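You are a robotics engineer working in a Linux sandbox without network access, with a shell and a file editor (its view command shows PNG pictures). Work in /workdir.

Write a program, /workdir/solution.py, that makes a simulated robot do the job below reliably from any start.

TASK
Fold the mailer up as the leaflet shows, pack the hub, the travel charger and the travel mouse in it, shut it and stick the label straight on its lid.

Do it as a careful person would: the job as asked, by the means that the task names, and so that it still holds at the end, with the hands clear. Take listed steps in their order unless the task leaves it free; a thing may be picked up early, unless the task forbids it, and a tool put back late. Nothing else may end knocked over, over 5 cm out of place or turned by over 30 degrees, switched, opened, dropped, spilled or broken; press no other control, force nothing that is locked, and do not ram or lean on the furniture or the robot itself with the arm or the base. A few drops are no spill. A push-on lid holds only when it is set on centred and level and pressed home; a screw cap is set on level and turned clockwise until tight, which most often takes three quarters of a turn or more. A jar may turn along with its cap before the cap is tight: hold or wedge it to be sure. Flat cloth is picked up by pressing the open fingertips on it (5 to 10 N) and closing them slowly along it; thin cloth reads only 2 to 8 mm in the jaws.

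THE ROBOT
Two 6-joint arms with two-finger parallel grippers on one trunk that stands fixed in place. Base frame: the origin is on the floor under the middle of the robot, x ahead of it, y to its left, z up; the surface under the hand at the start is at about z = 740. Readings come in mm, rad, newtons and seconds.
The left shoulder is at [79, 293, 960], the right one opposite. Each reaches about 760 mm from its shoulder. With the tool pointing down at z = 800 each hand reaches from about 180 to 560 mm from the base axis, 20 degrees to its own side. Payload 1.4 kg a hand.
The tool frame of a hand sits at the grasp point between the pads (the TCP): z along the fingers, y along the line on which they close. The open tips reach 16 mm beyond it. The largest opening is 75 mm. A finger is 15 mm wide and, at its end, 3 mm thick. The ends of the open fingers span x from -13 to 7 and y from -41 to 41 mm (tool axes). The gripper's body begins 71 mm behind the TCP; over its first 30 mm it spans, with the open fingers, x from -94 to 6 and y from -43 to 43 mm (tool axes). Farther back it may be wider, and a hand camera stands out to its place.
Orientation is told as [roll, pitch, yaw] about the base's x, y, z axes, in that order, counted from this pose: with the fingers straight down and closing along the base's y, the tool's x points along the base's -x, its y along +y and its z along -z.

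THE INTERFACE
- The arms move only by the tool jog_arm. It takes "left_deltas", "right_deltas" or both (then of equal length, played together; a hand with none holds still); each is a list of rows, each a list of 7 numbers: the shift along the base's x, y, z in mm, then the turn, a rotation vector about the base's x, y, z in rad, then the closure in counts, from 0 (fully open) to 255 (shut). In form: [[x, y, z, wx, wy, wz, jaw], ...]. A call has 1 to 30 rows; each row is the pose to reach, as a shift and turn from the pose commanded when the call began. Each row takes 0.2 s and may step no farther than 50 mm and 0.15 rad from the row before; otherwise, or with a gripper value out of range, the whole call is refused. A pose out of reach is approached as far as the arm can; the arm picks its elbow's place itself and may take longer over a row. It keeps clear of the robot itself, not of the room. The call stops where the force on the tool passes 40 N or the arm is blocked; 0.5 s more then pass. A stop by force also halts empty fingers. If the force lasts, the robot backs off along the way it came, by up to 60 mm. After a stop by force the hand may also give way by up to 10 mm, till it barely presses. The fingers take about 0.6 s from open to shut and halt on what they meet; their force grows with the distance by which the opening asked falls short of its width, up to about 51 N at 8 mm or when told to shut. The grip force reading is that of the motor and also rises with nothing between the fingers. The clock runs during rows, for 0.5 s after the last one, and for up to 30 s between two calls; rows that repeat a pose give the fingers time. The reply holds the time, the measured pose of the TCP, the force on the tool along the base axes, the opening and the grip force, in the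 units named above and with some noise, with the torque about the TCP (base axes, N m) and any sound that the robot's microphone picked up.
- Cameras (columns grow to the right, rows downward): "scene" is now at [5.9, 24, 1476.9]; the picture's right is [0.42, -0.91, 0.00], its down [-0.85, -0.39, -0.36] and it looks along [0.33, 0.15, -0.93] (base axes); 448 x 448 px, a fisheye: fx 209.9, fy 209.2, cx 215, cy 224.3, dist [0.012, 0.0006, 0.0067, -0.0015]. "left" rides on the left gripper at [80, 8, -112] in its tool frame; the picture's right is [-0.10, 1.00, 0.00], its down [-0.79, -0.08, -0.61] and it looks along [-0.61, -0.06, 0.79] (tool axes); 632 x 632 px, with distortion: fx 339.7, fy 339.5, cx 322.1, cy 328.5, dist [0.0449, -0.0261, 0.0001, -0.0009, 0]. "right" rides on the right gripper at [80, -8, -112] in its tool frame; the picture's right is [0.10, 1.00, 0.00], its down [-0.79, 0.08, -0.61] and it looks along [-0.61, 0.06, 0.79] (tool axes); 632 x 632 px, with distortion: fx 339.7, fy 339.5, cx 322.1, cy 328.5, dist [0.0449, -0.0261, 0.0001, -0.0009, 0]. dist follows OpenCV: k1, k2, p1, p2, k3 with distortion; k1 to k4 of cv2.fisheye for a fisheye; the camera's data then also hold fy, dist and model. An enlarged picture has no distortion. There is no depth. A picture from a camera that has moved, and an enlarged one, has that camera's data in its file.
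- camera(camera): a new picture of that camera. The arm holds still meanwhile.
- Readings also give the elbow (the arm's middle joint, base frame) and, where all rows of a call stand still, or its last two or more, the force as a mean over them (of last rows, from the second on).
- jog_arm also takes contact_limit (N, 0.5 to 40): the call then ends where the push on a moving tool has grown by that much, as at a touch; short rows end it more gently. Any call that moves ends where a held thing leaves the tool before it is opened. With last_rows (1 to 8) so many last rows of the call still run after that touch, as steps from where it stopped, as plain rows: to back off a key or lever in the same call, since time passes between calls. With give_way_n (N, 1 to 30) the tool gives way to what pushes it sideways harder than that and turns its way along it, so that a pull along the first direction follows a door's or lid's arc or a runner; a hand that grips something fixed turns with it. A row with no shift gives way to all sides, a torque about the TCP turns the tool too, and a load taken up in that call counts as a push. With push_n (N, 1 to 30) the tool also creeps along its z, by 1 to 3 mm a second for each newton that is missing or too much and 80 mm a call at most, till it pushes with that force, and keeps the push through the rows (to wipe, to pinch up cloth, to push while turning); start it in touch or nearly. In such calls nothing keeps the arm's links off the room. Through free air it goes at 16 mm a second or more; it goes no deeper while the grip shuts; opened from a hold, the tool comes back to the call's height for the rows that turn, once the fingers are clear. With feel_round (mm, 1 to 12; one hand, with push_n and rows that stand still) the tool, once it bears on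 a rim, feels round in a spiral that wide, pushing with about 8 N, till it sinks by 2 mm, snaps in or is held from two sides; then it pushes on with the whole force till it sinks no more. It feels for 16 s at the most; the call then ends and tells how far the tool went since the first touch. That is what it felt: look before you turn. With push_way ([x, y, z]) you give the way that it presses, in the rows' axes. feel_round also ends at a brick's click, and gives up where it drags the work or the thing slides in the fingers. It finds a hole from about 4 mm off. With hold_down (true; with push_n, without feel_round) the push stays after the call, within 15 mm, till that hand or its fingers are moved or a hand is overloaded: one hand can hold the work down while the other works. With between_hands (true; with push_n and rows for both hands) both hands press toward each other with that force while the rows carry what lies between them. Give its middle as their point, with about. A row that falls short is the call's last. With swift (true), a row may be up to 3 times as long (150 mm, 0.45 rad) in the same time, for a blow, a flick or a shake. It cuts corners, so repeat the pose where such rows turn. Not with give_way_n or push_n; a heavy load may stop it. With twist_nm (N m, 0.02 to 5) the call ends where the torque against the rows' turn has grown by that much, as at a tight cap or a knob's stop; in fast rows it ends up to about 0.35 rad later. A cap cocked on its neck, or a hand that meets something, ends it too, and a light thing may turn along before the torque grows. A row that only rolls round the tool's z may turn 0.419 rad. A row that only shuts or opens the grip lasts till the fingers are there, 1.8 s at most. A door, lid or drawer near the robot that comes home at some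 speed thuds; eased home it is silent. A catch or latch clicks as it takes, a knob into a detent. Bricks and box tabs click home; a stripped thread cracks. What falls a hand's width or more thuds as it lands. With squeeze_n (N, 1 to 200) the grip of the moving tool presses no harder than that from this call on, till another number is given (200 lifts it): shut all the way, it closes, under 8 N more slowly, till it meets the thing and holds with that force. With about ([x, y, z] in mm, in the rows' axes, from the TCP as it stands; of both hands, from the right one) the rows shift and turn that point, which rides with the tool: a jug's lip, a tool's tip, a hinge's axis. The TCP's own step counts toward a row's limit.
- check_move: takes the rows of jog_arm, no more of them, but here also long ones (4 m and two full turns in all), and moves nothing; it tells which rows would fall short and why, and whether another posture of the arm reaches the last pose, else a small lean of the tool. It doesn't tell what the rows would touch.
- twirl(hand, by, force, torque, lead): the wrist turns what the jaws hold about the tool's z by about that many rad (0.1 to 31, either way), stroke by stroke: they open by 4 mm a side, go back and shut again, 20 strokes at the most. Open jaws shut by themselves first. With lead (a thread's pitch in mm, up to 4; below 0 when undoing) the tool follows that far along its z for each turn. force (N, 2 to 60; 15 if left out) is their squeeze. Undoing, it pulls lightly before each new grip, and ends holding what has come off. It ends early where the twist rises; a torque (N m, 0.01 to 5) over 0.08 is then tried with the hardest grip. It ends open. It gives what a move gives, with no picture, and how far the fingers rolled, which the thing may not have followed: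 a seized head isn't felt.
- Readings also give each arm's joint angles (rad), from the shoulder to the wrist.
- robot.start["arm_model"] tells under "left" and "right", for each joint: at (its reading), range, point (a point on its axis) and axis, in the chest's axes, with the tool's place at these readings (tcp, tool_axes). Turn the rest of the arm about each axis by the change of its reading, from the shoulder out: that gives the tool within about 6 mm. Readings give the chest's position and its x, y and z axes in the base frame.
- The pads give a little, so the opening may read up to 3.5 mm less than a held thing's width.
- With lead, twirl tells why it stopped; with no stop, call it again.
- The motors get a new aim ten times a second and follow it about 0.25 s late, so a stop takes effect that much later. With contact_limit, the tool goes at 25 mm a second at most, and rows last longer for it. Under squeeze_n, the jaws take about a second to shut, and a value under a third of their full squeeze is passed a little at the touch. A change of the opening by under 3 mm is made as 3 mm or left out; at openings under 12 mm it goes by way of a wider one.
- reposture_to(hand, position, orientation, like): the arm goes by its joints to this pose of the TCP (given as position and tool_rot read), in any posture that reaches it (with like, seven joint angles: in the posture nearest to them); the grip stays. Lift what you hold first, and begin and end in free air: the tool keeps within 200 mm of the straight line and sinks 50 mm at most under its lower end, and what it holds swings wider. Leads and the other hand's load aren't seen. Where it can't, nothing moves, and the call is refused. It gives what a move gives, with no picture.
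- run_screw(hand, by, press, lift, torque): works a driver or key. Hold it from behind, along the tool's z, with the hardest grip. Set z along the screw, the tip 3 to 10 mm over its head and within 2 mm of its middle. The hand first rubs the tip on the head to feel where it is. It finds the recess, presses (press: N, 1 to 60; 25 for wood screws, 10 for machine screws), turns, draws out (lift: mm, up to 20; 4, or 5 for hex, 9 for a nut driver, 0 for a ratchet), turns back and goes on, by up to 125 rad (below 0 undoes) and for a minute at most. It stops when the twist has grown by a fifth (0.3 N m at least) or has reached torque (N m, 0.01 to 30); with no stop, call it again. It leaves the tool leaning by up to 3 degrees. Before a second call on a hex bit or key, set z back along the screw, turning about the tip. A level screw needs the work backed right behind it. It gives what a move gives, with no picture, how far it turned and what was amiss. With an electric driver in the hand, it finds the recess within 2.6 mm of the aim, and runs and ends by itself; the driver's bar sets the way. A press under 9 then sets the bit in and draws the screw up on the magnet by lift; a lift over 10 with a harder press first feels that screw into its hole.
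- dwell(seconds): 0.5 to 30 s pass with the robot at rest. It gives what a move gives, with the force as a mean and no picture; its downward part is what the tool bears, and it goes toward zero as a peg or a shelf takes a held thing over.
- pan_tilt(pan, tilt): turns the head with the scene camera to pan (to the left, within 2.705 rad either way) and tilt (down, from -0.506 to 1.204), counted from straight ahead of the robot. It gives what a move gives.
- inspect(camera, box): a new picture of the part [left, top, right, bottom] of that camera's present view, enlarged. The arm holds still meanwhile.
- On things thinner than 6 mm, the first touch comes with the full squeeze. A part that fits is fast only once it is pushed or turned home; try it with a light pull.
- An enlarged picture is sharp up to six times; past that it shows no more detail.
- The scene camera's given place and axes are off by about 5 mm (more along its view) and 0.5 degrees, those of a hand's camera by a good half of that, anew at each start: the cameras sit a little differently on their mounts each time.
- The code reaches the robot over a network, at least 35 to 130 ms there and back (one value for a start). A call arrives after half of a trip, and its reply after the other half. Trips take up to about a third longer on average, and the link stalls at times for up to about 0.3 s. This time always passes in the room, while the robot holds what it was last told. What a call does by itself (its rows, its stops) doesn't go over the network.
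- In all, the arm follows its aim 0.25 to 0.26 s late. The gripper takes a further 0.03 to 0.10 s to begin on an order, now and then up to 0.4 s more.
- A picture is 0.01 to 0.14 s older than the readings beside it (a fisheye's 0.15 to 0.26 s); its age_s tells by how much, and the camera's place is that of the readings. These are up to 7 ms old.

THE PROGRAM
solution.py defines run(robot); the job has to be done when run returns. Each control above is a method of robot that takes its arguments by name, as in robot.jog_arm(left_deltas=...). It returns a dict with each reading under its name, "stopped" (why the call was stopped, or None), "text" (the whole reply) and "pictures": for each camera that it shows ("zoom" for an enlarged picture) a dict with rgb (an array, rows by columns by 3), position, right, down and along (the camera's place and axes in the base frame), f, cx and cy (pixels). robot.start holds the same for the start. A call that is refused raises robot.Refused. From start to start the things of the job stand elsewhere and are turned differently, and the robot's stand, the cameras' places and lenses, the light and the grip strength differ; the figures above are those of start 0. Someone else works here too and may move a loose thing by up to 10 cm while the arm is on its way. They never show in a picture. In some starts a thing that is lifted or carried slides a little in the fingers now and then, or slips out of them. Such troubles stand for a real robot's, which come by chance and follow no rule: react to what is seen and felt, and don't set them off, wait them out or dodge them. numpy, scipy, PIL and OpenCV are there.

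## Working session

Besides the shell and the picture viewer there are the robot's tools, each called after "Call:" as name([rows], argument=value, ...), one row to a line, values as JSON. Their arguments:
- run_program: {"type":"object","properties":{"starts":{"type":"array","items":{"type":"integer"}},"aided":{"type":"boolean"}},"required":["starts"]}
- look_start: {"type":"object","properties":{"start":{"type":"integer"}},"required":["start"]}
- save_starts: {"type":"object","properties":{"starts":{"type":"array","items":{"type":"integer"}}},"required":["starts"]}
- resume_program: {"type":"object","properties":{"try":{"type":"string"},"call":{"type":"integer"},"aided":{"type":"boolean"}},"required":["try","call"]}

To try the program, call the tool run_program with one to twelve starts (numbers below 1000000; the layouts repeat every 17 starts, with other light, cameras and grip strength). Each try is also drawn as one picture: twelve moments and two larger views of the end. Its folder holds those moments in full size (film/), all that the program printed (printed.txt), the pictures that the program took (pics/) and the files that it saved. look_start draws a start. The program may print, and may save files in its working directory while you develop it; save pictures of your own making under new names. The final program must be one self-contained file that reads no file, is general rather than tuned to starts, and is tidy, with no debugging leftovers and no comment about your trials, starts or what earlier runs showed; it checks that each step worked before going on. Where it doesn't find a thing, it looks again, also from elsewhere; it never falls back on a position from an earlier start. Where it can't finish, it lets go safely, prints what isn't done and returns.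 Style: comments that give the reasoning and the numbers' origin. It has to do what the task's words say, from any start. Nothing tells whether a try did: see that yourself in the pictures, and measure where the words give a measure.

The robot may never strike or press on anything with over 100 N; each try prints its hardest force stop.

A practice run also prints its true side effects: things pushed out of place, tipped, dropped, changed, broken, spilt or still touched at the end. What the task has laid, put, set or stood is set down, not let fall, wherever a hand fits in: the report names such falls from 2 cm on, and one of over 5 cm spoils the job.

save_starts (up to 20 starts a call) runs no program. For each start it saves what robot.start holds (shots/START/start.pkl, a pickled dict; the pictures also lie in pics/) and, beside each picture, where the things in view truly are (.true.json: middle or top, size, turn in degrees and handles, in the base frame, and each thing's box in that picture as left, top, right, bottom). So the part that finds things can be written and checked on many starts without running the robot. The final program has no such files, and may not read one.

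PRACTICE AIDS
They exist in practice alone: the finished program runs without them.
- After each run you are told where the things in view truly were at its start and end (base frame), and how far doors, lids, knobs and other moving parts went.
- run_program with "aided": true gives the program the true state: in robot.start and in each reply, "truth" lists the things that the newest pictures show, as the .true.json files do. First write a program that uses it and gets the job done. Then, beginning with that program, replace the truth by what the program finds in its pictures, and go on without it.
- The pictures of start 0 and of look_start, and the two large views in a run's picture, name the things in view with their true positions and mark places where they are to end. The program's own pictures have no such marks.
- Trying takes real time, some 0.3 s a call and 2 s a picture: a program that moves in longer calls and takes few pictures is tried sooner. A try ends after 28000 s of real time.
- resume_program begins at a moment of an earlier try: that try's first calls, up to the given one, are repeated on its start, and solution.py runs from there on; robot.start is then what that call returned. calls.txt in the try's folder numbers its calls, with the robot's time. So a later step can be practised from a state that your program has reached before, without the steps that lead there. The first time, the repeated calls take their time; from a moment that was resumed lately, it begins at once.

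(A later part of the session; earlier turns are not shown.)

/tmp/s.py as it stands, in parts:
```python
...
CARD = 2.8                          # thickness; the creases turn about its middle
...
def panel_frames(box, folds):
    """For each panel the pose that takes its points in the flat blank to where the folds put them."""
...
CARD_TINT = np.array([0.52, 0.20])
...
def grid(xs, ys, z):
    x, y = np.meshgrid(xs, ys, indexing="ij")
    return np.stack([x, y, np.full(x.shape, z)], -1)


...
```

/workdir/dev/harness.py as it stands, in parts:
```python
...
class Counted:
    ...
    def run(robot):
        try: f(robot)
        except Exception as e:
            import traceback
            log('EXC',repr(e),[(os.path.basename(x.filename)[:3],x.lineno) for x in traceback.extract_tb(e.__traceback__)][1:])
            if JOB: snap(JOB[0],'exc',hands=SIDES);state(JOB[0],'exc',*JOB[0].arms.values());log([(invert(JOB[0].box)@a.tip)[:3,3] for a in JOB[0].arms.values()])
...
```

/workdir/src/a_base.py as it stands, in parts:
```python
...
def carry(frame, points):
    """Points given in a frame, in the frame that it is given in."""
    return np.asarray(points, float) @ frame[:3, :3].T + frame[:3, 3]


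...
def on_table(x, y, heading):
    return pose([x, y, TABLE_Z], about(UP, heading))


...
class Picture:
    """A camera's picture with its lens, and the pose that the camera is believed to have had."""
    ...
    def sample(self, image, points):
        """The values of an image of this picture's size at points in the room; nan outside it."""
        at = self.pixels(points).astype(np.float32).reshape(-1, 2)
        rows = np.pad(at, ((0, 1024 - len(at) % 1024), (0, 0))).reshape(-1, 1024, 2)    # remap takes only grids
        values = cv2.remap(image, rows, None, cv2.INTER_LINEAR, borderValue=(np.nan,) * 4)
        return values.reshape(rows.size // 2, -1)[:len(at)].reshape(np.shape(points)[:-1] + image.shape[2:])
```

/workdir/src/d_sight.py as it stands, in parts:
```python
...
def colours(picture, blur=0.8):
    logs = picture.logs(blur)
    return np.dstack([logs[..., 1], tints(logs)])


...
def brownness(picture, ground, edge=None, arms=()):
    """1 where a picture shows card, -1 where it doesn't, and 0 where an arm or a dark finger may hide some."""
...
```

```bash
cd /workdir && cat src/b_card.py src/d_blank.py; grep -n "def survey" -A32 src/e_bench.py; ls runs/140_start205/snaps | grep survey | tail -24 | tr '\n' ' '
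```

```text
# ---------------------------------------------------------------- the mailer
# Its frame lies on the table under the middle of its floor: x toward the lid, y to the left, z up.
# The measures are those of the blank, taken from pictures of it straightened to the table's plane.

CARD = 2.8                          # thickness; the creases turn about its middle
FLOOR_X, FLOOR_Y = 56.5, 103.2      # from the middle to the creases of the walls
WALL = 57.0                         # from a wall's crease to its top
LID = 110.0                         # from its crease to that of the tuck flap
EAR_Y, WING_Y = 100.0, 92.0         # creases of the ears and of the lid's wings
TUCK_Y = 87.3                       # end of the tuck flap
RIM = 7.0                           # the strip between the outer and the inner leaf of a double side wall
SIDE_END = 222.2                    # end of the inner leaf
LID_Z = 57.5                        # height of the shut box

# The left half of the blank's outline, from the tuck flap round to the thumb notch.
OUTLINE = np.array([
    (273.9, 0), (273.9, 67), (271, 77), (263.5, 84.4), (253.5, 87.3), (224, 87.3), (223, 92), (217, 92),
    (200, 140), (163, 140), (145.8, 130.3), (130.1, 118.4), (119.8, 105.3), (115.5, 92), (113.5, 92),
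    (113, 100), (111.6, 101), (109.8, 127), (95.8, 152.3), (63, 152.3), (58.2, 149), (58.1, 160),
    (54.2, 160), (51.1, 222.2), (-51.1, 222.2), (-54.2, 160), (-58.1, 160), (-58.2, 149), (-63, 152.3),
    (-95.8, 152.3), (-109.8, 127), (-111.6, 101), (-113.4, 100), (-113.4, 11), (-105.5, 8), (-102, 0)])
OUTLINE = np.r_[OUTLINE, OUTLINE[-2:0:-1] * [1, -1]]


def rectangle(x0, x1, y0, y1):
    return [(x0, y0), (x1, y0), (x1, y1), (x0, y1)]


def list_panels():
    """{panel: (the panel it hangs on, a point of its crease, the way it lies from there, its corners)}."""
    top, lid, rim = FLOOR_X + WALL, FLOOR_X + WALL + LID, FLOOR_Y + WALL
    tuck = [(273.9, 67), (271, 77), (263.5, 84.4), (253.5, 87.3), (lid, 87.3)]
    panels = {
        "floor": (None, (FLOOR_X, 0), (-1, 0), rectangle(-FLOOR_X, FLOOR_X, -FLOOR_Y, FLOOR_Y)),
        "front": ("floor", (-FLOOR_X, 0), (-1, 0), rectangle(-top, -FLOOR_X, -EAR_Y, EAR_Y)),
        "back": ("floor", (FLOOR_X, 0), (1, 0), rectangle(FLOOR_X, top, -EAR_Y, EAR_Y)),
        "lid": ("back", (top, 0), (1, 0), rectangle(top, lid, -WING_Y, WING_Y)),
        "tuck": ("lid", (lid, 0), (1, 0), [(x, -y) for x, y in tuck[::-1]] + tuck)}
    ear = np.array([(58.2, EAR_Y), (111.6, EAR_Y), (109.8, 127), (95.8, 152.3), (63, 152.3), (58.2, 149)])
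    wing = [(115.5, WING_Y), (217, WING_Y), (200, 140), (163, 140), (145.8, 130.3), (130.1, 118.4), (119.8, 105.3)]
    inner = [(-54, rim + RIM), (54, rim + RIM), (51.1, SIDE_END), (-51.1, SIDE_END)]
    for side in SIDES:
        for name, parent, y, corners in [
                ("front ear", "front", EAR_Y, ear[::-1] * [-1, 1]),
                ("back ear", "back", EAR_Y, ear),
                ("wing", "lid", WING_Y, wing),
                ("outer", "floor", FLOOR_Y, rectangle(-58.1, 58.1, FLOOR_Y, rim)),
                ("rim", ("outer", side), rim, rectangle(-54.2, 54.2, rim, rim + RIM)),
                ("inner", ("rim", side), rim + RIM, inner)]:
            panels[name, side] = (parent, (0, side * y), (0, side), np.array(corners)[::side] * [1, side])
    return {name: (parent, np.r_[point, CARD / 2], np.r_[way, 0], np.array(corners, float))
            for name, (parent, point, way, corners) in panels.items()}


PANELS = list_panels()


def panel_frames(box, folds):
    """For each panel the pose that takes its points in the flat blank to where the folds put them."""
    frames = {None: box}
    for name, (parent, point, way, _) in PANELS.items():
        bend = about([way[1], -way[0], 0], folds.get(name, 0.0))
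        frames[name] = frames[parent] @ pose(point - bend @ point, bend)
    del frames[None]
    return frames


def edge_points(corners, spacing, shortest=10.0):
    """Points along the edges of an anticlockwise polygon, and the outward normal at each."""
    points, normals = [], []
    for a, b in zip(corners, np.roll(corners, -1, 0)):
        length, way = np.linalg.norm(b - a), unit(b - a)
        if length >= shortest:
            for t in np.linspace(2.5, length - 2.5, max(2, int(length / spacing))):
                points.append([*(a + way * t), 0])
                normals.append([way[1], -way[0], 0])
    return np.array(points), np.array(normals)


# ---------------------------------------------------------------- the flat blank as a gauge
# The blank's outline is large, flat and known, so a picture of it tells where the camera was.

CELL = 4.0                          # the table is mapped in cells of this size, over the arms' reach
MAP_X, MAP_Y = np.arange(120, 800, CELL), np.arange(-680, 600, CELL)
# Logarithms of red/blue and red/green of the brown card, over those of the grey table.
CARD_TINT = np.array([0.52, 0.20])
# The corner of each open fingertip that is topmost in the hand camera's picture.
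FINGER_ENDS = np.array([[5.5, -39.7, -0.3], [5.5, 39.7, -0.3]])


def grid(xs, ys, z):
    x, y = np.meshgrid(xs, ys, indexing="ij")
    return np.stack([x, y, np.full(x.shape, z)], -1)


def tints(logs):
    return np.stack([logs[..., 0] - logs[..., 2], logs[..., 0] - logs[..., 1]], -1)


def spot_blank(picture):
    """(x, y, heading) of the blank to a cell and a few degrees, and how much of it was seen."""
    tint = tints(picture.sample(picture.logs(), grid(MAP_X, MAP_Y, TABLE_Z)))
    middle = tint[(MAP_X > 320) & (MAP_X < 680)][:, abs(MAP_Y + 50) < 450].reshape(-1, 2)
    tint -= np.nanpercentile(middle, 35, axis=0)
    card = (np.linalg.norm((tint - CARD_TINT) / [0.28, 0.10], axis=-1) < 1).astype(np.float32)
    reach = int(310 / CELL)
    card = cv2.copyMakeBorder(card, reach, reach, reach, reach, cv2.BORDER_CONSTANT)
    best = (0.0, None)
    for heading in range(-180, 180, 3):
        corners = OUTLINE @ about(UP, heading)[:2, :2].T / CELL + reach
        shape = cv2.fillPoly(np.zeros((2 * reach + 1,) * 2, np.float32), [corners[:, ::-1].round().astype(np.int32)], 1)
        # Card just outside the outline counts against a place.
        score = cv2.matchTemplate(card, (2 * shape - cv2.dilate(shape, np.ones((9, 9)))) / shape.sum(), cv2.TM_CCORR)
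        i, j = np.unravel_index(score.argmax(), score.shape)
        if score[i, j] > best[0]:
            best = (score[i, j], np.array([MAP_X[i], MAP_Y[j], heading]))
    return best[1], best[0]


def find_outline(picture, logs, camera, reach):
    """Outline points of the blank, the pixels within reach where brown turns to grey, and the normals."""
    points, normals = edge_points(OUTLINE, 6.0)
    # Of a cut edge that faces the camera it is the lower rim that borders on the table.
    points[:, 2] = np.where(np.sum((camera[:3, 3] - points) * normals, 1) > 0, 0, CARD)
    at = picture.pixels(points, camera)
    along = picture.pixels(points + np.cross(UP, normals), camera) - at
    across = unit(np.c_[-along[:, 1], along[:, 0]])
    steps = np.arange(-reach - 4, reach + 4.1, 0.5)
    lines = np.moveaxis(at[:, None] + across[:, None] * steps[:, None], -1, 0)[::-1]
    brown = map_coordinates(logs[..., 0] - logs[..., 2], lines, order=1, cval=np.nan)
    light = map_coordinates(logs[..., 1], lines, order=1)
    kernel = -np.arange(-8, 9) * np.exp(-np.arange(-8, 9) ** 2 / 12.5)
    drop = np.nan_to_num(sliding_window_view(brown, 17, 1) @ (kernel / kernel[:8].sum()))
    drop[light[:, 16:] < light[:, :-16] - 0.35] = 0         # that is the edge of a dark finger
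    rows, top = np.arange(len(at)), drop.argmax(1).clip(1, drop.shape[1] - 2)
    before, peak, after = (drop[rows, top + k] for k in (-1, 0, 1))
    fine = 0.5 * (before - after) / (before - 2 * peak + after - 1e-9)
    good = (peak > 0.15) & (abs(fine) <= 0.6) & (before > 0) & (after > 0)
    # In the logarithms a blurred edge lies 0.3 pixels inside the card.
    found = at + across * (steps[top + 8] + fine / 2 + 0.3)[:, None]
    return points[good], found[good], across[good]


def fit_outline(picture, camera_for, spread, reaches):
    """Fit the numbers that camera_for turns into the camera's pose in the blank's frame.

    Returns them with the covariance of that pose, or None if the outline wasn't found."""
    logs, spread = picture.logs(), np.asarray(spread, float)
    numbers = np.zeros(len(spread))
    for reach in reaches:
        points, found, across = find_outline(picture, logs, camera_for(numbers), reach)
        if len(points) < 70:                                # of some 250
            return None

        def misses(camera):
            return np.sum((picture.pixels(points, camera) - found) * across, 1)
        numbers = least_squares(lambda x: np.r_[misses(camera_for(x)), x / spread * reach ** 2 / 200], numbers,
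                                loss="cauchy", f_scale=reach / 5, x_scale=spread, ftol=1e-4).x
    camera = camera_for(numbers)
    if np.median(abs(misses(camera))) > 0.6:
        return None
    slopes = np.array([(misses(camera @ nudge(step)) - misses(camera)) / 1e-4 for step in 1e-4 * np.eye(6)])
    return numbers, np.linalg.inv(slopes @ slopes.T) * 0.5 ** 2


def finger_end(picture, near):
    """The pixel at the top of the dark fingertip near the given one; None against a dark ground."""
    zoom, half = 4, 16
    left, top = int(near[0]) - half, int(near[1]) - half
    patch = picture.rgb[top:top + 2 * half + 8, left:left + 2 * half].mean(-1)
    patch = cv2.resize(patch, None, fx=zoom, fy=zoom, interpolation=cv2.INTER_CUBIC)
    dark, light = np.percentile(patch[-8 * zoom:], 10), np.percentile(patch, 60)
    if light < 1.6 * dark:
        return None
    _, blobs, stats, _ = cv2.connectedComponentsWithStats((patch < (dark + light) / 2).astype(np.uint8))
    finger = 1 + stats[1:, cv2.CC_STAT_AREA].argmax()
    row = stats[finger, cv2.CC_STAT_TOP]
    columns = np.nonzero(blobs[row:row + 3 * zoom] == finger)[1]
    return np.array([left + (columns.mean() + 0.5) / zoom, top + row / zoom]) - 0.5 if row else None


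def sight_blank(arm, picture, blank):
    """Learn about an arm's errors from its camera's picture of the blank, which lies at a known pose."""
    ends = [finger_end(picture, near) for near in picture.pixels(FINGER_ENDS, arm.camera_seat())]
    if all(end is not None for end in ends):
        arm.finger_ends.append(ends)
    guess = invert(blank) @ picture.frame
    # At first the camera may be off by 8 degrees, which is 48 pixels.
    reaches = (50, 40, 30, 20, 10, 5, 3, 3) if len(arm.sightings) < 3 else (20, 10, 5, 3, 3)
    fit = fit_outline(picture, lambda x: guess @ nudge(x), [10, 10, 10, 0.08, 0.08, 0.08], reaches)
    if fit is None:
        return
    # The model of the arm is itself good to 0.3 mm and a thousandth of a rad.
    weights = np.linalg.cholesky(np.linalg.inv(fit[1] + np.diag([0.3] * 3 + [0.001] * 3) ** 2)).T
    arm.sightings.append((arm.joints - arm.slack, invert(blank @ guess @ nudge(fit[0])), weights))

    def misses(errors):
        seat, out = arm.camera_seat(errors), [(errors - USUAL) / SPREAD]
        for joints, into_camera, weight in arm.sightings:
            off = into_camera @ arm.tip_at(joints, errors) @ seat
            out.append(weight @ np.r_[off[:3, 3], off[2, 1], off[0, 2], off[1, 0]])
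        if arm.finger_ends:
            out.append((picture.pixels(FINGER_ENDS, seat) - np.median(arm.finger_ends, 0)).ravel() / 0.3)
        return np.concatenate(out)
    arm.errors = least_squares(misses, arm.errors, loss="soft_l1", f_scale=2, x_scale=SPREAD, ftol=1e-3).x

225:    def survey(self, *loose):
226-        """Measure the mailer's place, and the angles of the panels named; returns how far it has moved."""
227-        before, folds = self.place, self.folds
228-        for margin in (40, 160, 40, 40):
229-            frames = panel_frames(self.box, folds)
230-            corners = np.vstack([carry(frames[name], np.pad(PANELS[name][3], ((0, 0), (0, 1)))) for name in PANELS])
231-            picture = self.look(np.r_[corners + [margin, margin, 0], corners - [margin, margin, 0]])
232-            brown = brownness(picture, self.ground, self.edge, self.arms.values())
233-            last, (self.place, self.folds, covered) = self.place, fit_mailer(picture, brown, self.place, folds, loose)
234-            trace(self, "survey", picture, loose, covered)
235-            # The label covers a third of what is seen of the shut box.
236-            if margin < 100 and covered > 0.55 and np.linalg.norm(shift(last, self.place) * [1, 1, 3]) < 25:
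237-                return np.linalg.norm(shift(before, self.place) * [1, 1, 2])
238-        raise Stuck("the mailer isn't to be seen as it should be")
0446_survey.pkl 0446_survey.png 0450_survey.pkl 0450_survey.png 0462_survey.pkl 0462_survey.png 0473_survey.pkl 0473_survey.png 0481_survey.pkl 0481_survey.png 0485_survey.pkl 0485_survey.png 0488_survey.pkl 0488_survey.png 0501_survey.pkl 0501_survey.png 0507_survey.pkl 0507_survey.png 0570_survey.pkl 0570_survey.png 0575_survey.pkl 0575_survey.png 0578_survey.pkl 0578_survey.png 
```

```bash
cd /workdir && sed -n 1,110p src/d_sight.py; grep -n "survey" runs/140_start205/log.txt | grep "lid:" | cut -c1-110; cd runs/140_start205/snaps && python /workdir/dev/mont.py 3 420 0473_survey.png 0481_survey.png 0485_survey.png 0488_survey.png 0501_survey.png 0507_survey.png; cat /workdir/dev/mont.py
```

```text
# ---------------------------------------------------------------- the things on the table

# Length, width, heights of the rim that faces the camera and of the far one, and how square the
# outline is (2 would be an ellipse); then light and the two tints over those of the table.
LOOKS = {
    "hub": (105, 34, 2, 17, 50, (-0.03, -0.08, -0.03)),
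    "travel charger": (64, 44, 2, 19, 50, (0.35, -0.04, -0.02)),
    "travel mouse": (95, 55, 10, 10, 2.5, (-0.70, -0.48, -0.18)),
    "label": (91, 102, 75, 75, 50, (0.44, -0.04, -0.02))}
# Length, width and height of a thing that has fallen and stands on a narrow face.
ON_EDGE = {"hub": [(105, 17, 34)], "travel charger": [(64, 22, 44), (44, 22, 64)], "travel mouse": []}
FEEDER = rectangle(-46, 98, -60, 60)        # with the label on it, from the label's middle
GOODS = ("hub", "travel charger", "travel mouse")
GOODS_HEIGHT = 23.0
LOW, TALL = 45.0, 82.0              # heights allowed for a small thing that has to stay, and for a large one
SURE, LIKELY = 0.35, 0.22           # a thing in plain view has a likeness of 0.4 to 0.7
HAND_LENIENCE = 1.6                 # a hand shades what its camera sees, so colours vary this much more


def looks(name):
    """How a thing looks lying flat, and then on each of its narrow faces."""
    return [LOOKS[name]] + [(length, width, 2, height - 2, *LOOKS[name][4:]) for length, width, height in ON_EDGE[name]]


def footprint(name, place, margin=0.0):
    x, y = np.array(LOOKS[name][:2]) / 2 + margin
    return placed(place, rectangle(-x, x, -y, y))


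def colours(picture, blur=0.8):
    logs = picture.logs(blur)
    return np.dstack([logs[..., 1], tints(logs)])


def disc(radius):
    return cv2.getStructuringElement(cv2.MORPH_ELLIPSE, (2 * int(radius / CELL) + 1,) * 2)


def cells(points):
    """The indices of the table's map for points."""
    at = ((np.asarray(points)[..., :2] - [MAP_X[0], MAP_Y[0]]) / CELL).round().astype(int)
    return tuple(np.moveaxis(at.clip(0, [len(MAP_X) - 1, len(MAP_Y) - 1]), -1, 0))


def patch(corners):
    """The cells of the map within a polygon."""
    return cv2.fillPoly(np.zeros((len(MAP_X), len(MAP_Y)), np.uint8), [np.int32(np.c_[cells(corners)[::-1]])], 1)


def placed(places, points):
    """Points (x, y) of a thing, for each of many places (x, y, heading) of it."""
    places = np.asarray(places, float)[..., None, :]
    x, y, c, s = *np.transpose(points)[:2], cos(places[..., 2]), sin(places[..., 2])
    return np.stack([places[..., 0] + c * x - s * y, places[..., 1] + s * x + c * y], -1)


def likeness(picture, image, look, spread, places, probe):
    """From 0 to 1 for each place: has it the thing's colour, with a step within probe mm of all four sides?"""
    length, width, low, high, power, colour = look

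    def at(points, z):
        flat = placed(places, points)
        return np.nan_to_num(picture.sample(image, np.dstack([flat, TABLE_Z + z + 0 * flat[..., 0]])), nan=9)
    t = np.linspace(-0.8, 0.8, 8)
    bulge = (1 - abs(t) ** power) ** (1 / power)
    rim = np.r_[np.c_[bulge, t], np.c_[-bulge, t], np.c_[t, bulge], np.c_[t, -bulge]] * [length / 2, width / 2]
    out = np.repeat([(1, 0), (-1, 0), (0, 1), (0, -1)], 8, 0)
    facing = np.sum((picture.frame[:2, 3] - placed(places, rim)) * placed(places * [0, 0, 1], out), -1) > 0
    outmost, sides = np.where(facing, low, high), 0
    for z, share in ((outmost, 0.6), (high, 0.4)):
        step = (at(rim + probe * out, z) - at(rim - probe * out, z)).clip(-1, 1)
        step /= np.linalg.norm(step, axis=-1, keepdims=True) + (0.3 if low > 50 else 0.12)
        # Along a true side the steps are alike, so they are averaged with their signs.
        sides += share * np.linalg.norm(step.reshape(-1, 8, 4, 3).mean(2), axis=-1)
    inside = at(np.r_[0.35 * rim[::4], 0.75 * rim[1::3]], high)
    off = np.sum(((inside - colour) / spread) ** 2, -1)
    near, far = at(rim + 10 * out, outmost), at(rim + 16 * out, outmost)
    # Behind the label lies the black top of its feeder; round the goods the ground is plain.
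    setting = far[:, :8, 0] < -0.5 if low > 50 else np.linalg.norm(near - far, axis=-1) < 0.2
    return sides.prod(1) ** 0.125 * np.exp(-off ** 2).mean(1) * setting.mean(1)


def find_thing(picture, ground, look, spots, lenience=1.0):
    """The best likeness of a thing at or near the spots (x, y) in a picture, and its place."""
    image = (colours(picture) - ground).astype(np.float32)
    spread = lenience * ([0.3, 0.15, 0.07] + np.abs(look[5]) / 4)
    # Only spots of its colour are tried, and only those with an edge in every direction.
    rough = cv2.morphologyEx(image[..., 0], cv2.MORPH_GRADIENT, np.ones((5, 5)))
    tops = np.c_[spots, np.full(len(spots), TABLE_Z + look[3])][:, None]
    tops = tops[np.all(abs(picture.sample(cv2.blur(image, (9, 9)), tops)[:, 0] - look[5]) < spread, -1)]
    rays = np.arange(12, look[0] * 0.75, 2)[:, None] * [[[cos(a), sin(a), 0]] for a in range(0, 360, 60)]
    edged = picture.sample(rough, tops[:, None] + rays).max(-1) > 0.05
    spots = tops[edged.sum(1) >= 5, 0, :2]
    best = (0.0, None)
    if not len(spots):
        return best
    places = np.array([np.c_[spots, np.full(len(spots), heading)] for heading in range(-90, 90, 9)])
    scores = np.concatenate([likeness(picture, image, look, spread, row, 4.0) for row in places])
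    around = np.mgrid[-2:3, -2:3, -2:3].reshape(3, -1).T
    for place in places.reshape(-1, 3)[np.argsort(-scores)[:4]]:
        for step, probe in ((2.5, 2.5), (1.0, 1.5), (0.4, 1.2)):
            scores = likeness(picture, image, look, spread, place + step * around, probe)
            place = place + step * around[scores.argmax()]
        if scores.max() > best[0]:
            best = (scores.max(), place)
    return best


40:[318] survey [359.    0.5   0.6] err[ 1.3 -0.7 -0. ] 0.92 lid:10 | box 362,5,741 h1 F~85 LFe=-16 RFe=-16
43:[324] survey [357.5  -7.    0.8] err[ 1.8 -0.3  0.2] 0.94 lid:27 | box 360,-3,742 h1 B=86 F~85 LFe=-16 Lw=-
44:[327] survey [355.   -0.5  -0. ] err[ 1.3  0.2 -0.6] 0.94 lid:26 | box 358,3,742 h1 B=87 F~85 LFe=-16 Lw=-2
57:[359] survey [354.5   0.5   0.4] err[ 2.8  0.2 -0.2] 0.91 lid:20 | box 356,4,741 h1 F~88 LFe=-16 Lw=-1 RFe=
60:[364] survey [356.5  -0.5   1.4] err[ 2.8 -1.8  0.8] 0.92 lid:19 | box 358,5,742 h1 B=88 F=89 LFe=-16 RBe=9
72:[391] survey [361.5 -12.   -0.2] err[ 1.9 -0.2  0.2] 0.87 lid:18 | box 364,-8,741 h0 B~89 F~89 LFe=90 Lo=90
77:[395] survey [361.5 -12.   -0. ] err[ 1.9 -0.2  0.4] 0.88 lid:12 | box 364,-8,741 h0 F~89 LFe=90 Lo=90 Lt=8
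80:[406] survey [362.  -12.    0.4] err[ 2.4 -0.2  0.8] 0.88 lid:18 | box 364,-8,741 h0 B=89 F=90 LBe=90 LFe=9
83:[418] survey [370.  -11.5  -3.2] err[ 1.4 -0.7  0.2] 0.82 lid:10 | box 373,-7,741 h-3 F~89 LFe=90 Lo=90 Lt=
86:[422] survey [370.  -11.5  -3.4] err[ 1.4 -0.7 -0. ] 0.82 lid:10 | box 373,-7,741 h-3 F~89 LFe=90 Lo=90 Lt=
89:[434] survey [370.  -12.   -3.4] err[ 1.4 -1.2 -0. ] 0.80 lid:10 | box 373,-7,741 h-3 B=89 F=90 RBe=90 RFe=
92:[446] survey [375.5 -11.5  -3. ] err[ 1.9 -0.6 -0.6] 0.78 lid:10 | box 378,-7,741 h-2 F~89 LFe=90 Lo=90 Lt=
95:[450] survey [375.5 -11.5  -2.8] err[ 1.9 -0.6 -0.4] 0.77 lid:10 | box 378,-7,741 h-2 F~89 LFe=90 Lo=90 Lt=
98:[462] survey [375.5 -12.   -2.4] err[ 1.9 -1.1 -0. ] 0.76 lid:24 | box 378,-7,741 h-2 B=89 F=90 LBe=90 LFe=
101:[473] survey [378.5 -11.   -3.8] err[ 1.9 -1.1 -0.4] 0.76 lid:9 | box 381,-6,741 h-3 F~89 LFe=90 Lo=90 Lt=
104:[481] survey [381.5 -11.5  -3.6] err[ 1.9 -0.6 -0.2] 0.74 lid:9 | box 384,-7,741 h-3 B=89 F=90 LFe=90 RBe=
105:[485] survey [363.   -2.5  -1.2] err[ 2.3 -0.7  0.2] 0.69 lid:17 | box 365,2,742 h-1 B=90 F=89 Lt=81 RBe=9
106:[488] survey [355.5   1.   -0.2] err[ 2.8 -0.3  0.2] 0.71 lid:18 | box 357,5,741 h0 B=90 F=89 Lt=81 Lw=-1 
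111:[501] survey [355.5   3.    0.2] err[ 2.8 -0.3  0.6] 0.75 lid:22 tuck:11 Lwing:90 | box 357,7,741 h0 F~89 
112:[507] survey [354.5   3.5   0.8] err[ 1.8 -0.8  0.2] 0.71 lid:26 | box 357,8,741 h1 B=89 F=90 LBe=90 LFe=9
164:[570] survey [359.5   2.5   2.4] err[ 1.8 -0.7 -0.2] 0.77 lid:26 | box 362,7,741 h3 B~90 F~90 LBe=90 LFe=9
165:[575] survey [359.5   3.    3. ] err[ 1.8 -0.2  0.4] 0.73 lid:28 | box 362,7,741 h3 B=90 F=90 LBe=90 LFe=9
166:[578] survey [359.5   0.5   1. ] err[1.8 0.3 0.4] 0.73 lid:28 | box 362,4,741 h1 B=90 F=90 LBe=90 LFe=90 L
import sys,glob,cv2,numpy as np
def mont(ims,cols,size,out='/workdir/dev/a.png',gain=None,labels=None):
    L=[]
    for i,im in enumerate(ims):
        im=im.astype('f4'); g=gain or 200/np.percentile(im,97)
        im=255*np.clip(im*g/255,0,1)**0.7
        h,w=im.shape[:2]
        im=cv2.resize(im,(size,int(size*h/w)),interpolation=cv2.INTER_CUBIC if size>w else cv2.INTER_AREA).clip(0,255).astype('u1')
        if labels: cv2.putText(im,labels[i],(3,14),cv2.FONT_HERSHEY_SIMPLEX,.45,(0,255,255),1)
        L.append(im)
    while len(L)%cols: L.append(L[0]*0)
    cv2.imwrite(out,np.vstack([np.hstack(L[i:i+cols]) for i in range(0,len(L),cols)]))
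if __name__=='__main__':
    f=sys.argv[3:]
    mont([cv2.imread(x) for x in f],int(sys.argv[1]),int(sys.argv[2]),labels=[x.split('/')[-1][:-4] for x in f])
```

View /workdir/dev/a.png

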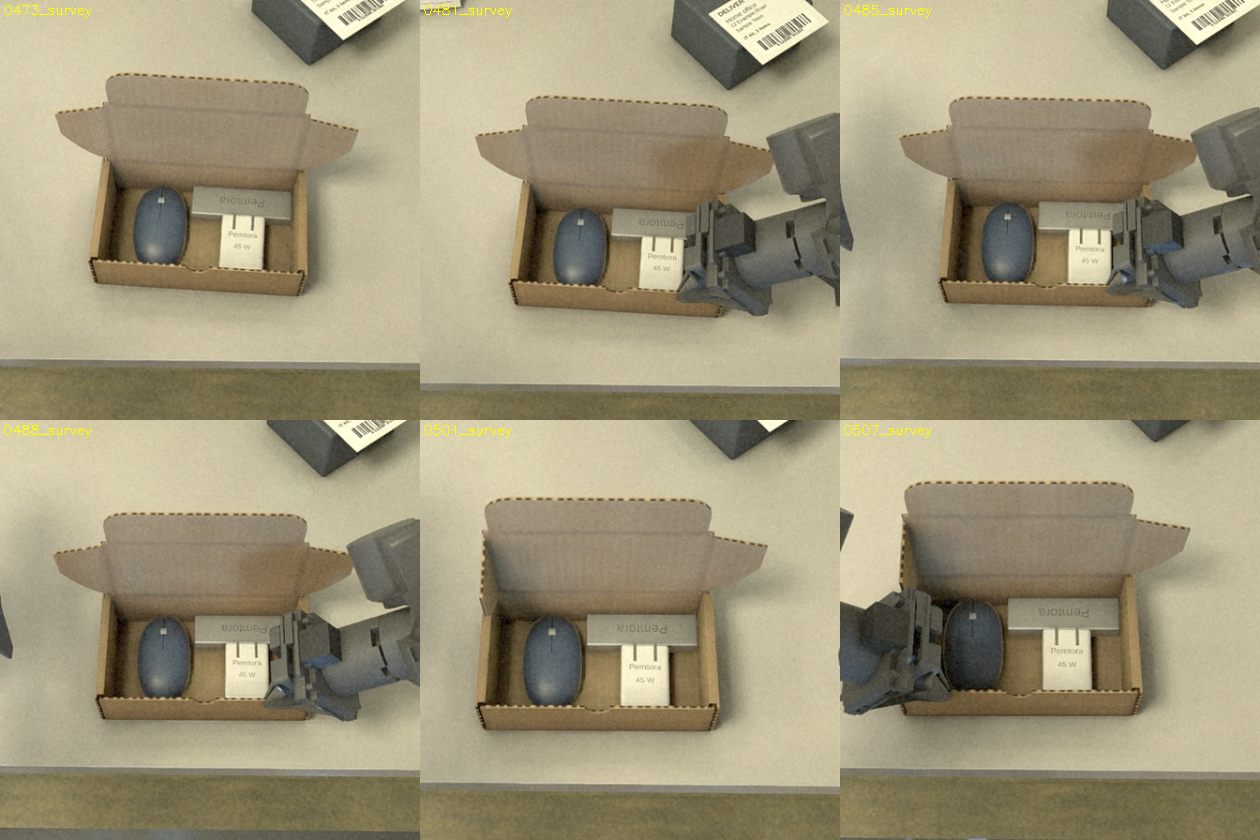

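```bash
cd /workdir && sed -n 110,200p src/d_sight.py; ls dev/*.py | tr '\n' ' '; echo; ls -d runs/*/snaps | wc -l; ls runs/*/snaps/*_survey.pkl | wc -l; nproc
```

```text
def map_table(pictures, blank):
    """The colour of the table, and the cells in which it is bare all the way to the blank."""
    points = grid(MAP_X, MAP_Y, TABLE_Z)
    layers = np.full(points.shape[:2] + (4,), np.nan, np.float32)
    for picture in pictures:
        image = colours(picture, 1.5)
        rough = cv2.morphologyEx(image[..., 0], cv2.MORPH_GRADIENT, np.ones((5, 5)))
        seen = picture.sample(np.dstack([image, rough]), points)
        layers = np.where(np.isnan(seen[..., :1]), layers, seen)
    ring = cv2.dilate(blank, disc(40)) > cv2.dilate(blank, disc(12))
    ground = np.nanmedian(layers[ring, :3], 0)
    plain = (layers[..., 3] < 0.09) & np.all(abs(layers[..., :3] - ground) < [0.6, 0.14, 0.07], -1)
    _, parts = cv2.connectedComponents(cv2.morphologyEx(np.uint8(plain), cv2.MORPH_OPEN, disc(8)), connectivity=4)
    bare = np.isin(parts, parts[ring]) & (parts > 0)
    return ground, bare.astype(np.uint8)


def find_edge(picture):
    """The x of the table's front edge from a hand's camera over it: the floor beyond is darker."""
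    xs, y = np.arange(130, picture.frame[0, 3] + 10), picture.frame[1, 3]
    blue = picture.sample(picture.logs(), grid(xs, np.arange(y - 200, y + 200, 2.0), TABLE_Z))[..., 2]
    rise = np.nan_to_num(blue[2:] - blue[:-2]).clip(-0.4, 0.4).mean(1)
    return xs[rise.argmax() + 1] if rise.max() > 0.06 else None


# ---------------------------------------------------------------- the mailer as it is folded

def arm_balls(arm):
    """Balls (middle, radius) that cover an arm with its hand."""
    joints, tip = arm.chain(arm.joints)[1], arm.tip
    balls = [(middle, 50) for i in (1, 2, 3) for middle in np.linspace(joints[i], joints[i + 1], 6)]
    return balls + [(carry(tip, ball[:3]), ball[3]) for ball in [
        (-44, 0, -190, 45), (-44, 0, -140, 45), (-44, 0, -90, 55), (87, 0, -139, 25), (40, 0, -135, 15)]]


def table_colour(picture, corners):
    """The table's colour in a picture, from along a polygon that lies mostly on it."""
    around = np.concatenate(np.linspace(corners, np.roll(corners, 1, 0), 8))
    seen = picture.sample(colours(picture), np.c_[around, np.full(len(around), TABLE_Z)])
    seen = seen[seen[:, 0] > np.nanpercentile(seen[:, 0], 80) - 0.4]        # without the dark fingers
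    return np.r_[np.median(seen[:, 0]), np.percentile(seen[:, 1:], 30, axis=0)]


def brownness(picture, ground, edge=None, arms=()):
    """1 where a picture shows card, -1 where it doesn't, and 0 where an arm or a dark finger may hide some."""
    image = colours(picture, 0.6) - ground
    share = image[..., 1:] @ CARD_TINT / (CARD_TINT @ CARD_TINT)
    # Card seen at a grazing angle keeps only 0.4 of its tint, so an edge lies at half of what is near.
    half = np.clip(cv2.blur(cv2.dilate(share, np.ones((7, 7))), (5, 5)) / 2, 0.2, 0.5)
    brown = np.where(share > 2.5, -1, np.clip(2 * share / half - 2, -1, 1))     # beyond 2.5 it is orange
    hidden = cv2.dilate(((image[..., 0] < -0.75) & (share < 0.1)).astype(np.uint8), np.ones((5, 5)))
    for middle, radius in (ball for arm in arms for ball in arm_balls(arm)):
        depth = carry(invert(picture.frame), middle)[2]
        cv2.circle(hidden, picture.pixels(middle).astype(int).tolist(), int(picture.data["f"] * radius / depth), 1, -1)
    if edge:
        # The room's floor beyond the table's edge is brownish too, and the robot's plate hides all up to x = 190.
        beyond = np.c_[rectangle(50, max(edge + 3, 190), -600, 600), [TABLE_Z] * 4]
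        cv2.fillConvexPoly(hidden, np.int32(picture.pixels(beyond)), 1)
    return np.where(hidden, 0, brown).astype(np.float32)


def silhouette(picture, place, folds):
    frames = panel_frames(on_table(*place), folds)
    shape = np.zeros(picture.rgb.shape[:2], np.uint8)
    for name, (_, _, _, corners) in PANELS.items():
        slab = np.c_[np.r_[corners, corners], np.repeat([0, CARD], len(corners))]
        hull = cv2.convexHull(np.int32(16 * picture.pixels(carry(frames[name], slab))))
        cv2.fillConvexPoly(shape, hull, 1, shift=4)
    return shape


def fit_mailer(picture, brown, place, folds, loose):
    """The place, and the angles of the loose panels, with which the mailer's silhouette covers the brown.

    Also returns the share of it that does."""
    def state(x):
        turned = {name: folds.get(name, 0) + by for name, by in zip(loose, x[3:])}
        return place + x[:3] * [1, 1, 0.4], {**folds, **turned}

    def score(x):
        # A panel whose angle doesn't show keeps the one expected.
        return brown[silhouette(picture, *state(x)) > 0].sum() - 2 * abs(x[3:]).sum()
    ways = np.eye(3 + len(loose))
    x = climb(score, np.r_[ways, -np.diff(ways[3:], axis=0)])       # next panels may turn against each other
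    covered = brown[silhouette(picture, *state(x)) > 0]
    return *state(x), np.sum(covered > 0) / max(np.sum(covered != 0), 0.3 * len(covered), 1)
dev/aid.py dev/build.py dev/drops.py dev/dry.py dev/ed.py dev/edge.py dev/ends.py dev/gaps.py dev/geo.py dev/goods.py dev/harness.py dev/kin.py dev/last_probe.py dev/lay.py dev/maps.py dev/model.py dev/mont.py dev/opt.py dev/oracle.py dev/p1.py dev/p2.py dev/rch.py dev/rect.py dev/seq.py dev/stub.py dev/stub_drag.py dev/stub_haul.py dev/stub_reach.py dev/stub_steps.py dev/stub_stop.py dev/t1.py dev/t10.py dev/t11.py dev/t12.py dev/t13.py dev/t14.py dev/t15.py dev/t16.py dev/t17.py dev/t18.py dev/t19.py dev/t2.py dev/t20.py dev/t21.py dev/t22.py dev/t23.py dev/t24.py dev/t25.py dev/t26.py dev/t27.py dev/t28.py dev/t29.py dev/t3.py dev/t30.py dev/t31.py dev/t32.py dev/t33.py dev/t34.py dev/t35.py dev/t36.py dev/t37.py dev/t38.py dev/t4.py dev/t40.py dev/t41.py dev/t42.py dev/t43.py dev/t44.py dev/t5.py dev/t50.py dev/t51.py dev/t52.py dev/t6.py dev/t60.py dev/t61.py dev/t62.py dev/t63.py dev/t64.py dev/t65.py dev/t66.py dev/t7.py dev/t70.py dev/t71.py dev/t72.py dev/t73.py dev/t74.py dev/t75.py dev/t76.py dev/t8.py dev/t80.py dev/t81.py dev/t82.py dev/t83.py dev/t84.py dev/t9.py dev/tab.py dev/trays.py dev/vis.py dev/why.py dev/zones.py 
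234
2972
2
```

```bash
cd /workdir && grep -l "fit_mailer" dev/*.py; f=$(grep -l "fit_mailer" dev/t*.py | xargs ls -t | head -1); echo $f; cat $f; python - <<'EOF'
import glob,re,collections,numpy as np
E=collections.defaultdict(list)
for f in glob.glob('/workdir/runs/1[0-9][0-9]_start*/log.txt'):
    for l in open(f):
        m=re.search(r'survey .*lid:(-?\d+).*\|.* lid=(-?\d+)',l)
        if m and int(m[2])<45: E[f.split('/')[-2].split('start')[1]].append((int(m[1]),int(m[2])))
print(len(E),sum(map(len,E.values())))
A=np.vstack(list(E.values()));print('true',np.percentile(A[:,1],[0,1,5,50,95,99,100]),'err',np.percentile(A[:,0]-A[:,1],[0,1,5,50,95,99,100]))
print({k:sorted(set(a-b for a,b in v))[::max(1,len(set(a-b for a,b in v))-1)] for k,v in E.items() if max(abs(a-b) for a,b in v)>4})
EOF
```

```text
dev/t22.py
dev/t41.py
dev/t44.py
dev/t72.py
dev/t41.py
import sys;sys.path.insert(0,'/workdir/dev')
from harness import *
from multiprocessing import Pool
def one(f):
    d=pickle.load(open(f,'rb'))
    if 'floor' not in d['folds'] or 'lid' in d['folds']: return None
    run=f.split('/')[1];c=sorted(glob.glob(f'ck/*_{run.split("_")[1]}_*.pkl'),key=os.path.getmtime)
    if not c: return None
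    job,_=pickle.load(open(c[-1],'rb'))
    rgb=cv2.imread(f[:-3]+'png')[...,::-1].copy()
    p=Picture({**d['data'],'rgb':rgb},d['frame'])
    pl,seen=spot_blank(p)
    m=[t for t in d['truth'] or [] if t['name']=='mailer']
    if not m: return None
    tr=np.r_[m[0]['centre'][:2],m[0]['yaw']+90]
    if abs(shift(tr,pl)).max()<15 and 'start172' not in f: return None
    br=brownness(p,job.ground,job.edge)
    a,fo,cov=fit_mailer(p,br,pl,{'floor':4,'back':14},('floor','back'))
    return f[5:-11],np.round(shift(tr,pl)),np.round(shift(tr,a)),round(float(cov),2),np.round(shift(tr,d['place']))
if __name__=='__main__':
    fs=[f for r in list(range(110,130)) for f in glob.glob(f'runs/{r}_start*/snaps/*survey.pkl')]
    with Pool(2) as P: R=[r for r in P.map(one,fs) if r]
    for r in R: print(*r)
55 588
true [2. 3. 5. 6. 7. 7. 8.] err [ 0.  1.  1.  2.  7. 12. 21.]
{'122': [1, 6], '164': [1, 7], '107': [1, 8], '127': [1, 6], '105': [1, 7], '163': [1, 7], '106': [1, 7], '109': [1, 7], '135': [1, 6], '134': [1, 6], '143': [1, 8], '123': [2, 7], '165': [1, 9], '110': [1, 8], '145': [2, 7], '102': [1, 6], '132': [1, 7], '120': [1, 6], '114': [1, 10], '130': [1, 7], '115': [1, 8], '128': [1, 8], '111': [1, 7], '146': [1, 7], '133': [2, 7], '144': [1, 7], '150': [2, 7], '147': [1, 8], '108': [1, 7], '148': [1, 9], '140': [1, 7], '131': [1, 7], '104': [1, 7], '124': [1, 7], '166': [1, 7], '119': [1, 7], '155': [1, 8], '112': [1, 8], '138': [1, 7], '116': [1, 9], '139': [1, 8], '126': [1, 8], '141': [1, 7], '103': [1, 7], '182': [1, 7], '205': [4, 21], '136': [1, 7], '167': [1, 7], '137': [1, 7], '113': [1, 7], '125': [0, 7], '121': [1, 7], '117': [1, 7]}
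```

```bash
cd /workdir && cat > dev/snaps.py <<'EOF'
import sys;sys.path.insert(0,'/workdir/dev')
from harness import *
from functools import lru_cache
@lru_cache(8)
def job_of(run):
    c=sorted(glob.glob(f'/workdir/ck/{run}_*.pkl'),key=os.path.getmtime) or sorted(glob.glob(f'/workdir/ck/*_{run.split("_")[1]}_*.pkl'),key=os.path.getmtime)
    return pickle.load(open(c[-1],'rb'))[0] if c else None
def load(f):
    d=pickle.load(open(f,'rb'));job=job_of(f.split('/')[-3])
    if job is None: return None
    p=Picture({**d['data'],'rgb':cv2.imread(f[:-3]+'png')[...,::-1].copy()},d['frame'])
    for s,a in job.arms.items(): a.__dict__.update(d['arms'][s])
    return p,d,job
EOF
cat > dev/t90.py <<'EOF'
from snaps import *
L=[]
for n in ('0324','0485','0507'):
    p,d,j=load(f'runs/140_start205/snaps/{n}_survey.pkl')
    im=colours(p,.6)-j.ground;share=im[...,1:]@CARD_TINT/(CARD_TINT@CARD_TINT)
    br=brownness(p,j.ground,j.edge,j.arms.values())
    fr=panel_frames(on_table(*d['place']),{**d['folds'],'lid':6,'tuck':0})
    for name,pts in (('tuck',grid(range(235,268,3),range(-60,60,5),CARD)),('lid',grid(range(135,215,3),range(-60,60,5),CARD))):
        print(n,name,np.round(p.sample(np.dstack([im,share]).astype('f4'),carry(fr[name],pts)).mean((0,1)),3).tolist())
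    print(' behind',np.round(p.sample(np.dstack([im,share]).astype('f4'),carry(fr['tuck'],grid(range(285,308,3),range(-60,60,5),CARD))).mean((0,1)),3).tolist(),p.rgb.shape)
    g=lambda x:np.uint8(np.clip(x,0,1)*255)
    L.append(np.hstack([cv2.resize(x,(400,400),interpolation=cv2.INTER_AREA) for x in (g(share+.2),g(im[...,0]+.8),g(br/2+.5))]))
cv2.imwrite('dev/a.png',np.vstack(L))
EOF
python dev/t90.py
```

```text
0324 tuck [-0.24400000274181366, 0.07400000095367432, 0.04500000178813934, 0.15399999916553497]
0324 lid [-0.515999972820282, 0.09399999678134918, 0.0820000022649765, 0.210999995470047]
 behind [-0.027000000700354576, 0.012000000104308128, 0.006000000052154064, 0.023000000044703484] (448, 448, 3)
0485 tuck [-0.4830000102519989, 0.05900000035762787, 0.06700000166893005, 0.1420000046491623]
0485 lid [-0.5789999961853027, 0.13500000536441803, 0.09799999743700027, 0.28999999165534973]
 behind [0.017999999225139618, 0.014000000432133675, 0.004999999888241291, 0.027000000700354576] (448, 448, 3)
0507 tuck [-0.5070000290870667, 0.05700000002980232, 0.06400000303983688, 0.13600000739097595]
0507 lid [-0.5720000267028809, 0.06599999964237213, 0.0689999982714653, 0.1550000011920929]
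 behind [0.041999999433755875, 0.013000000268220901, 0.004999999888241291, 0.02500000037252903] (448, 448, 3)
```

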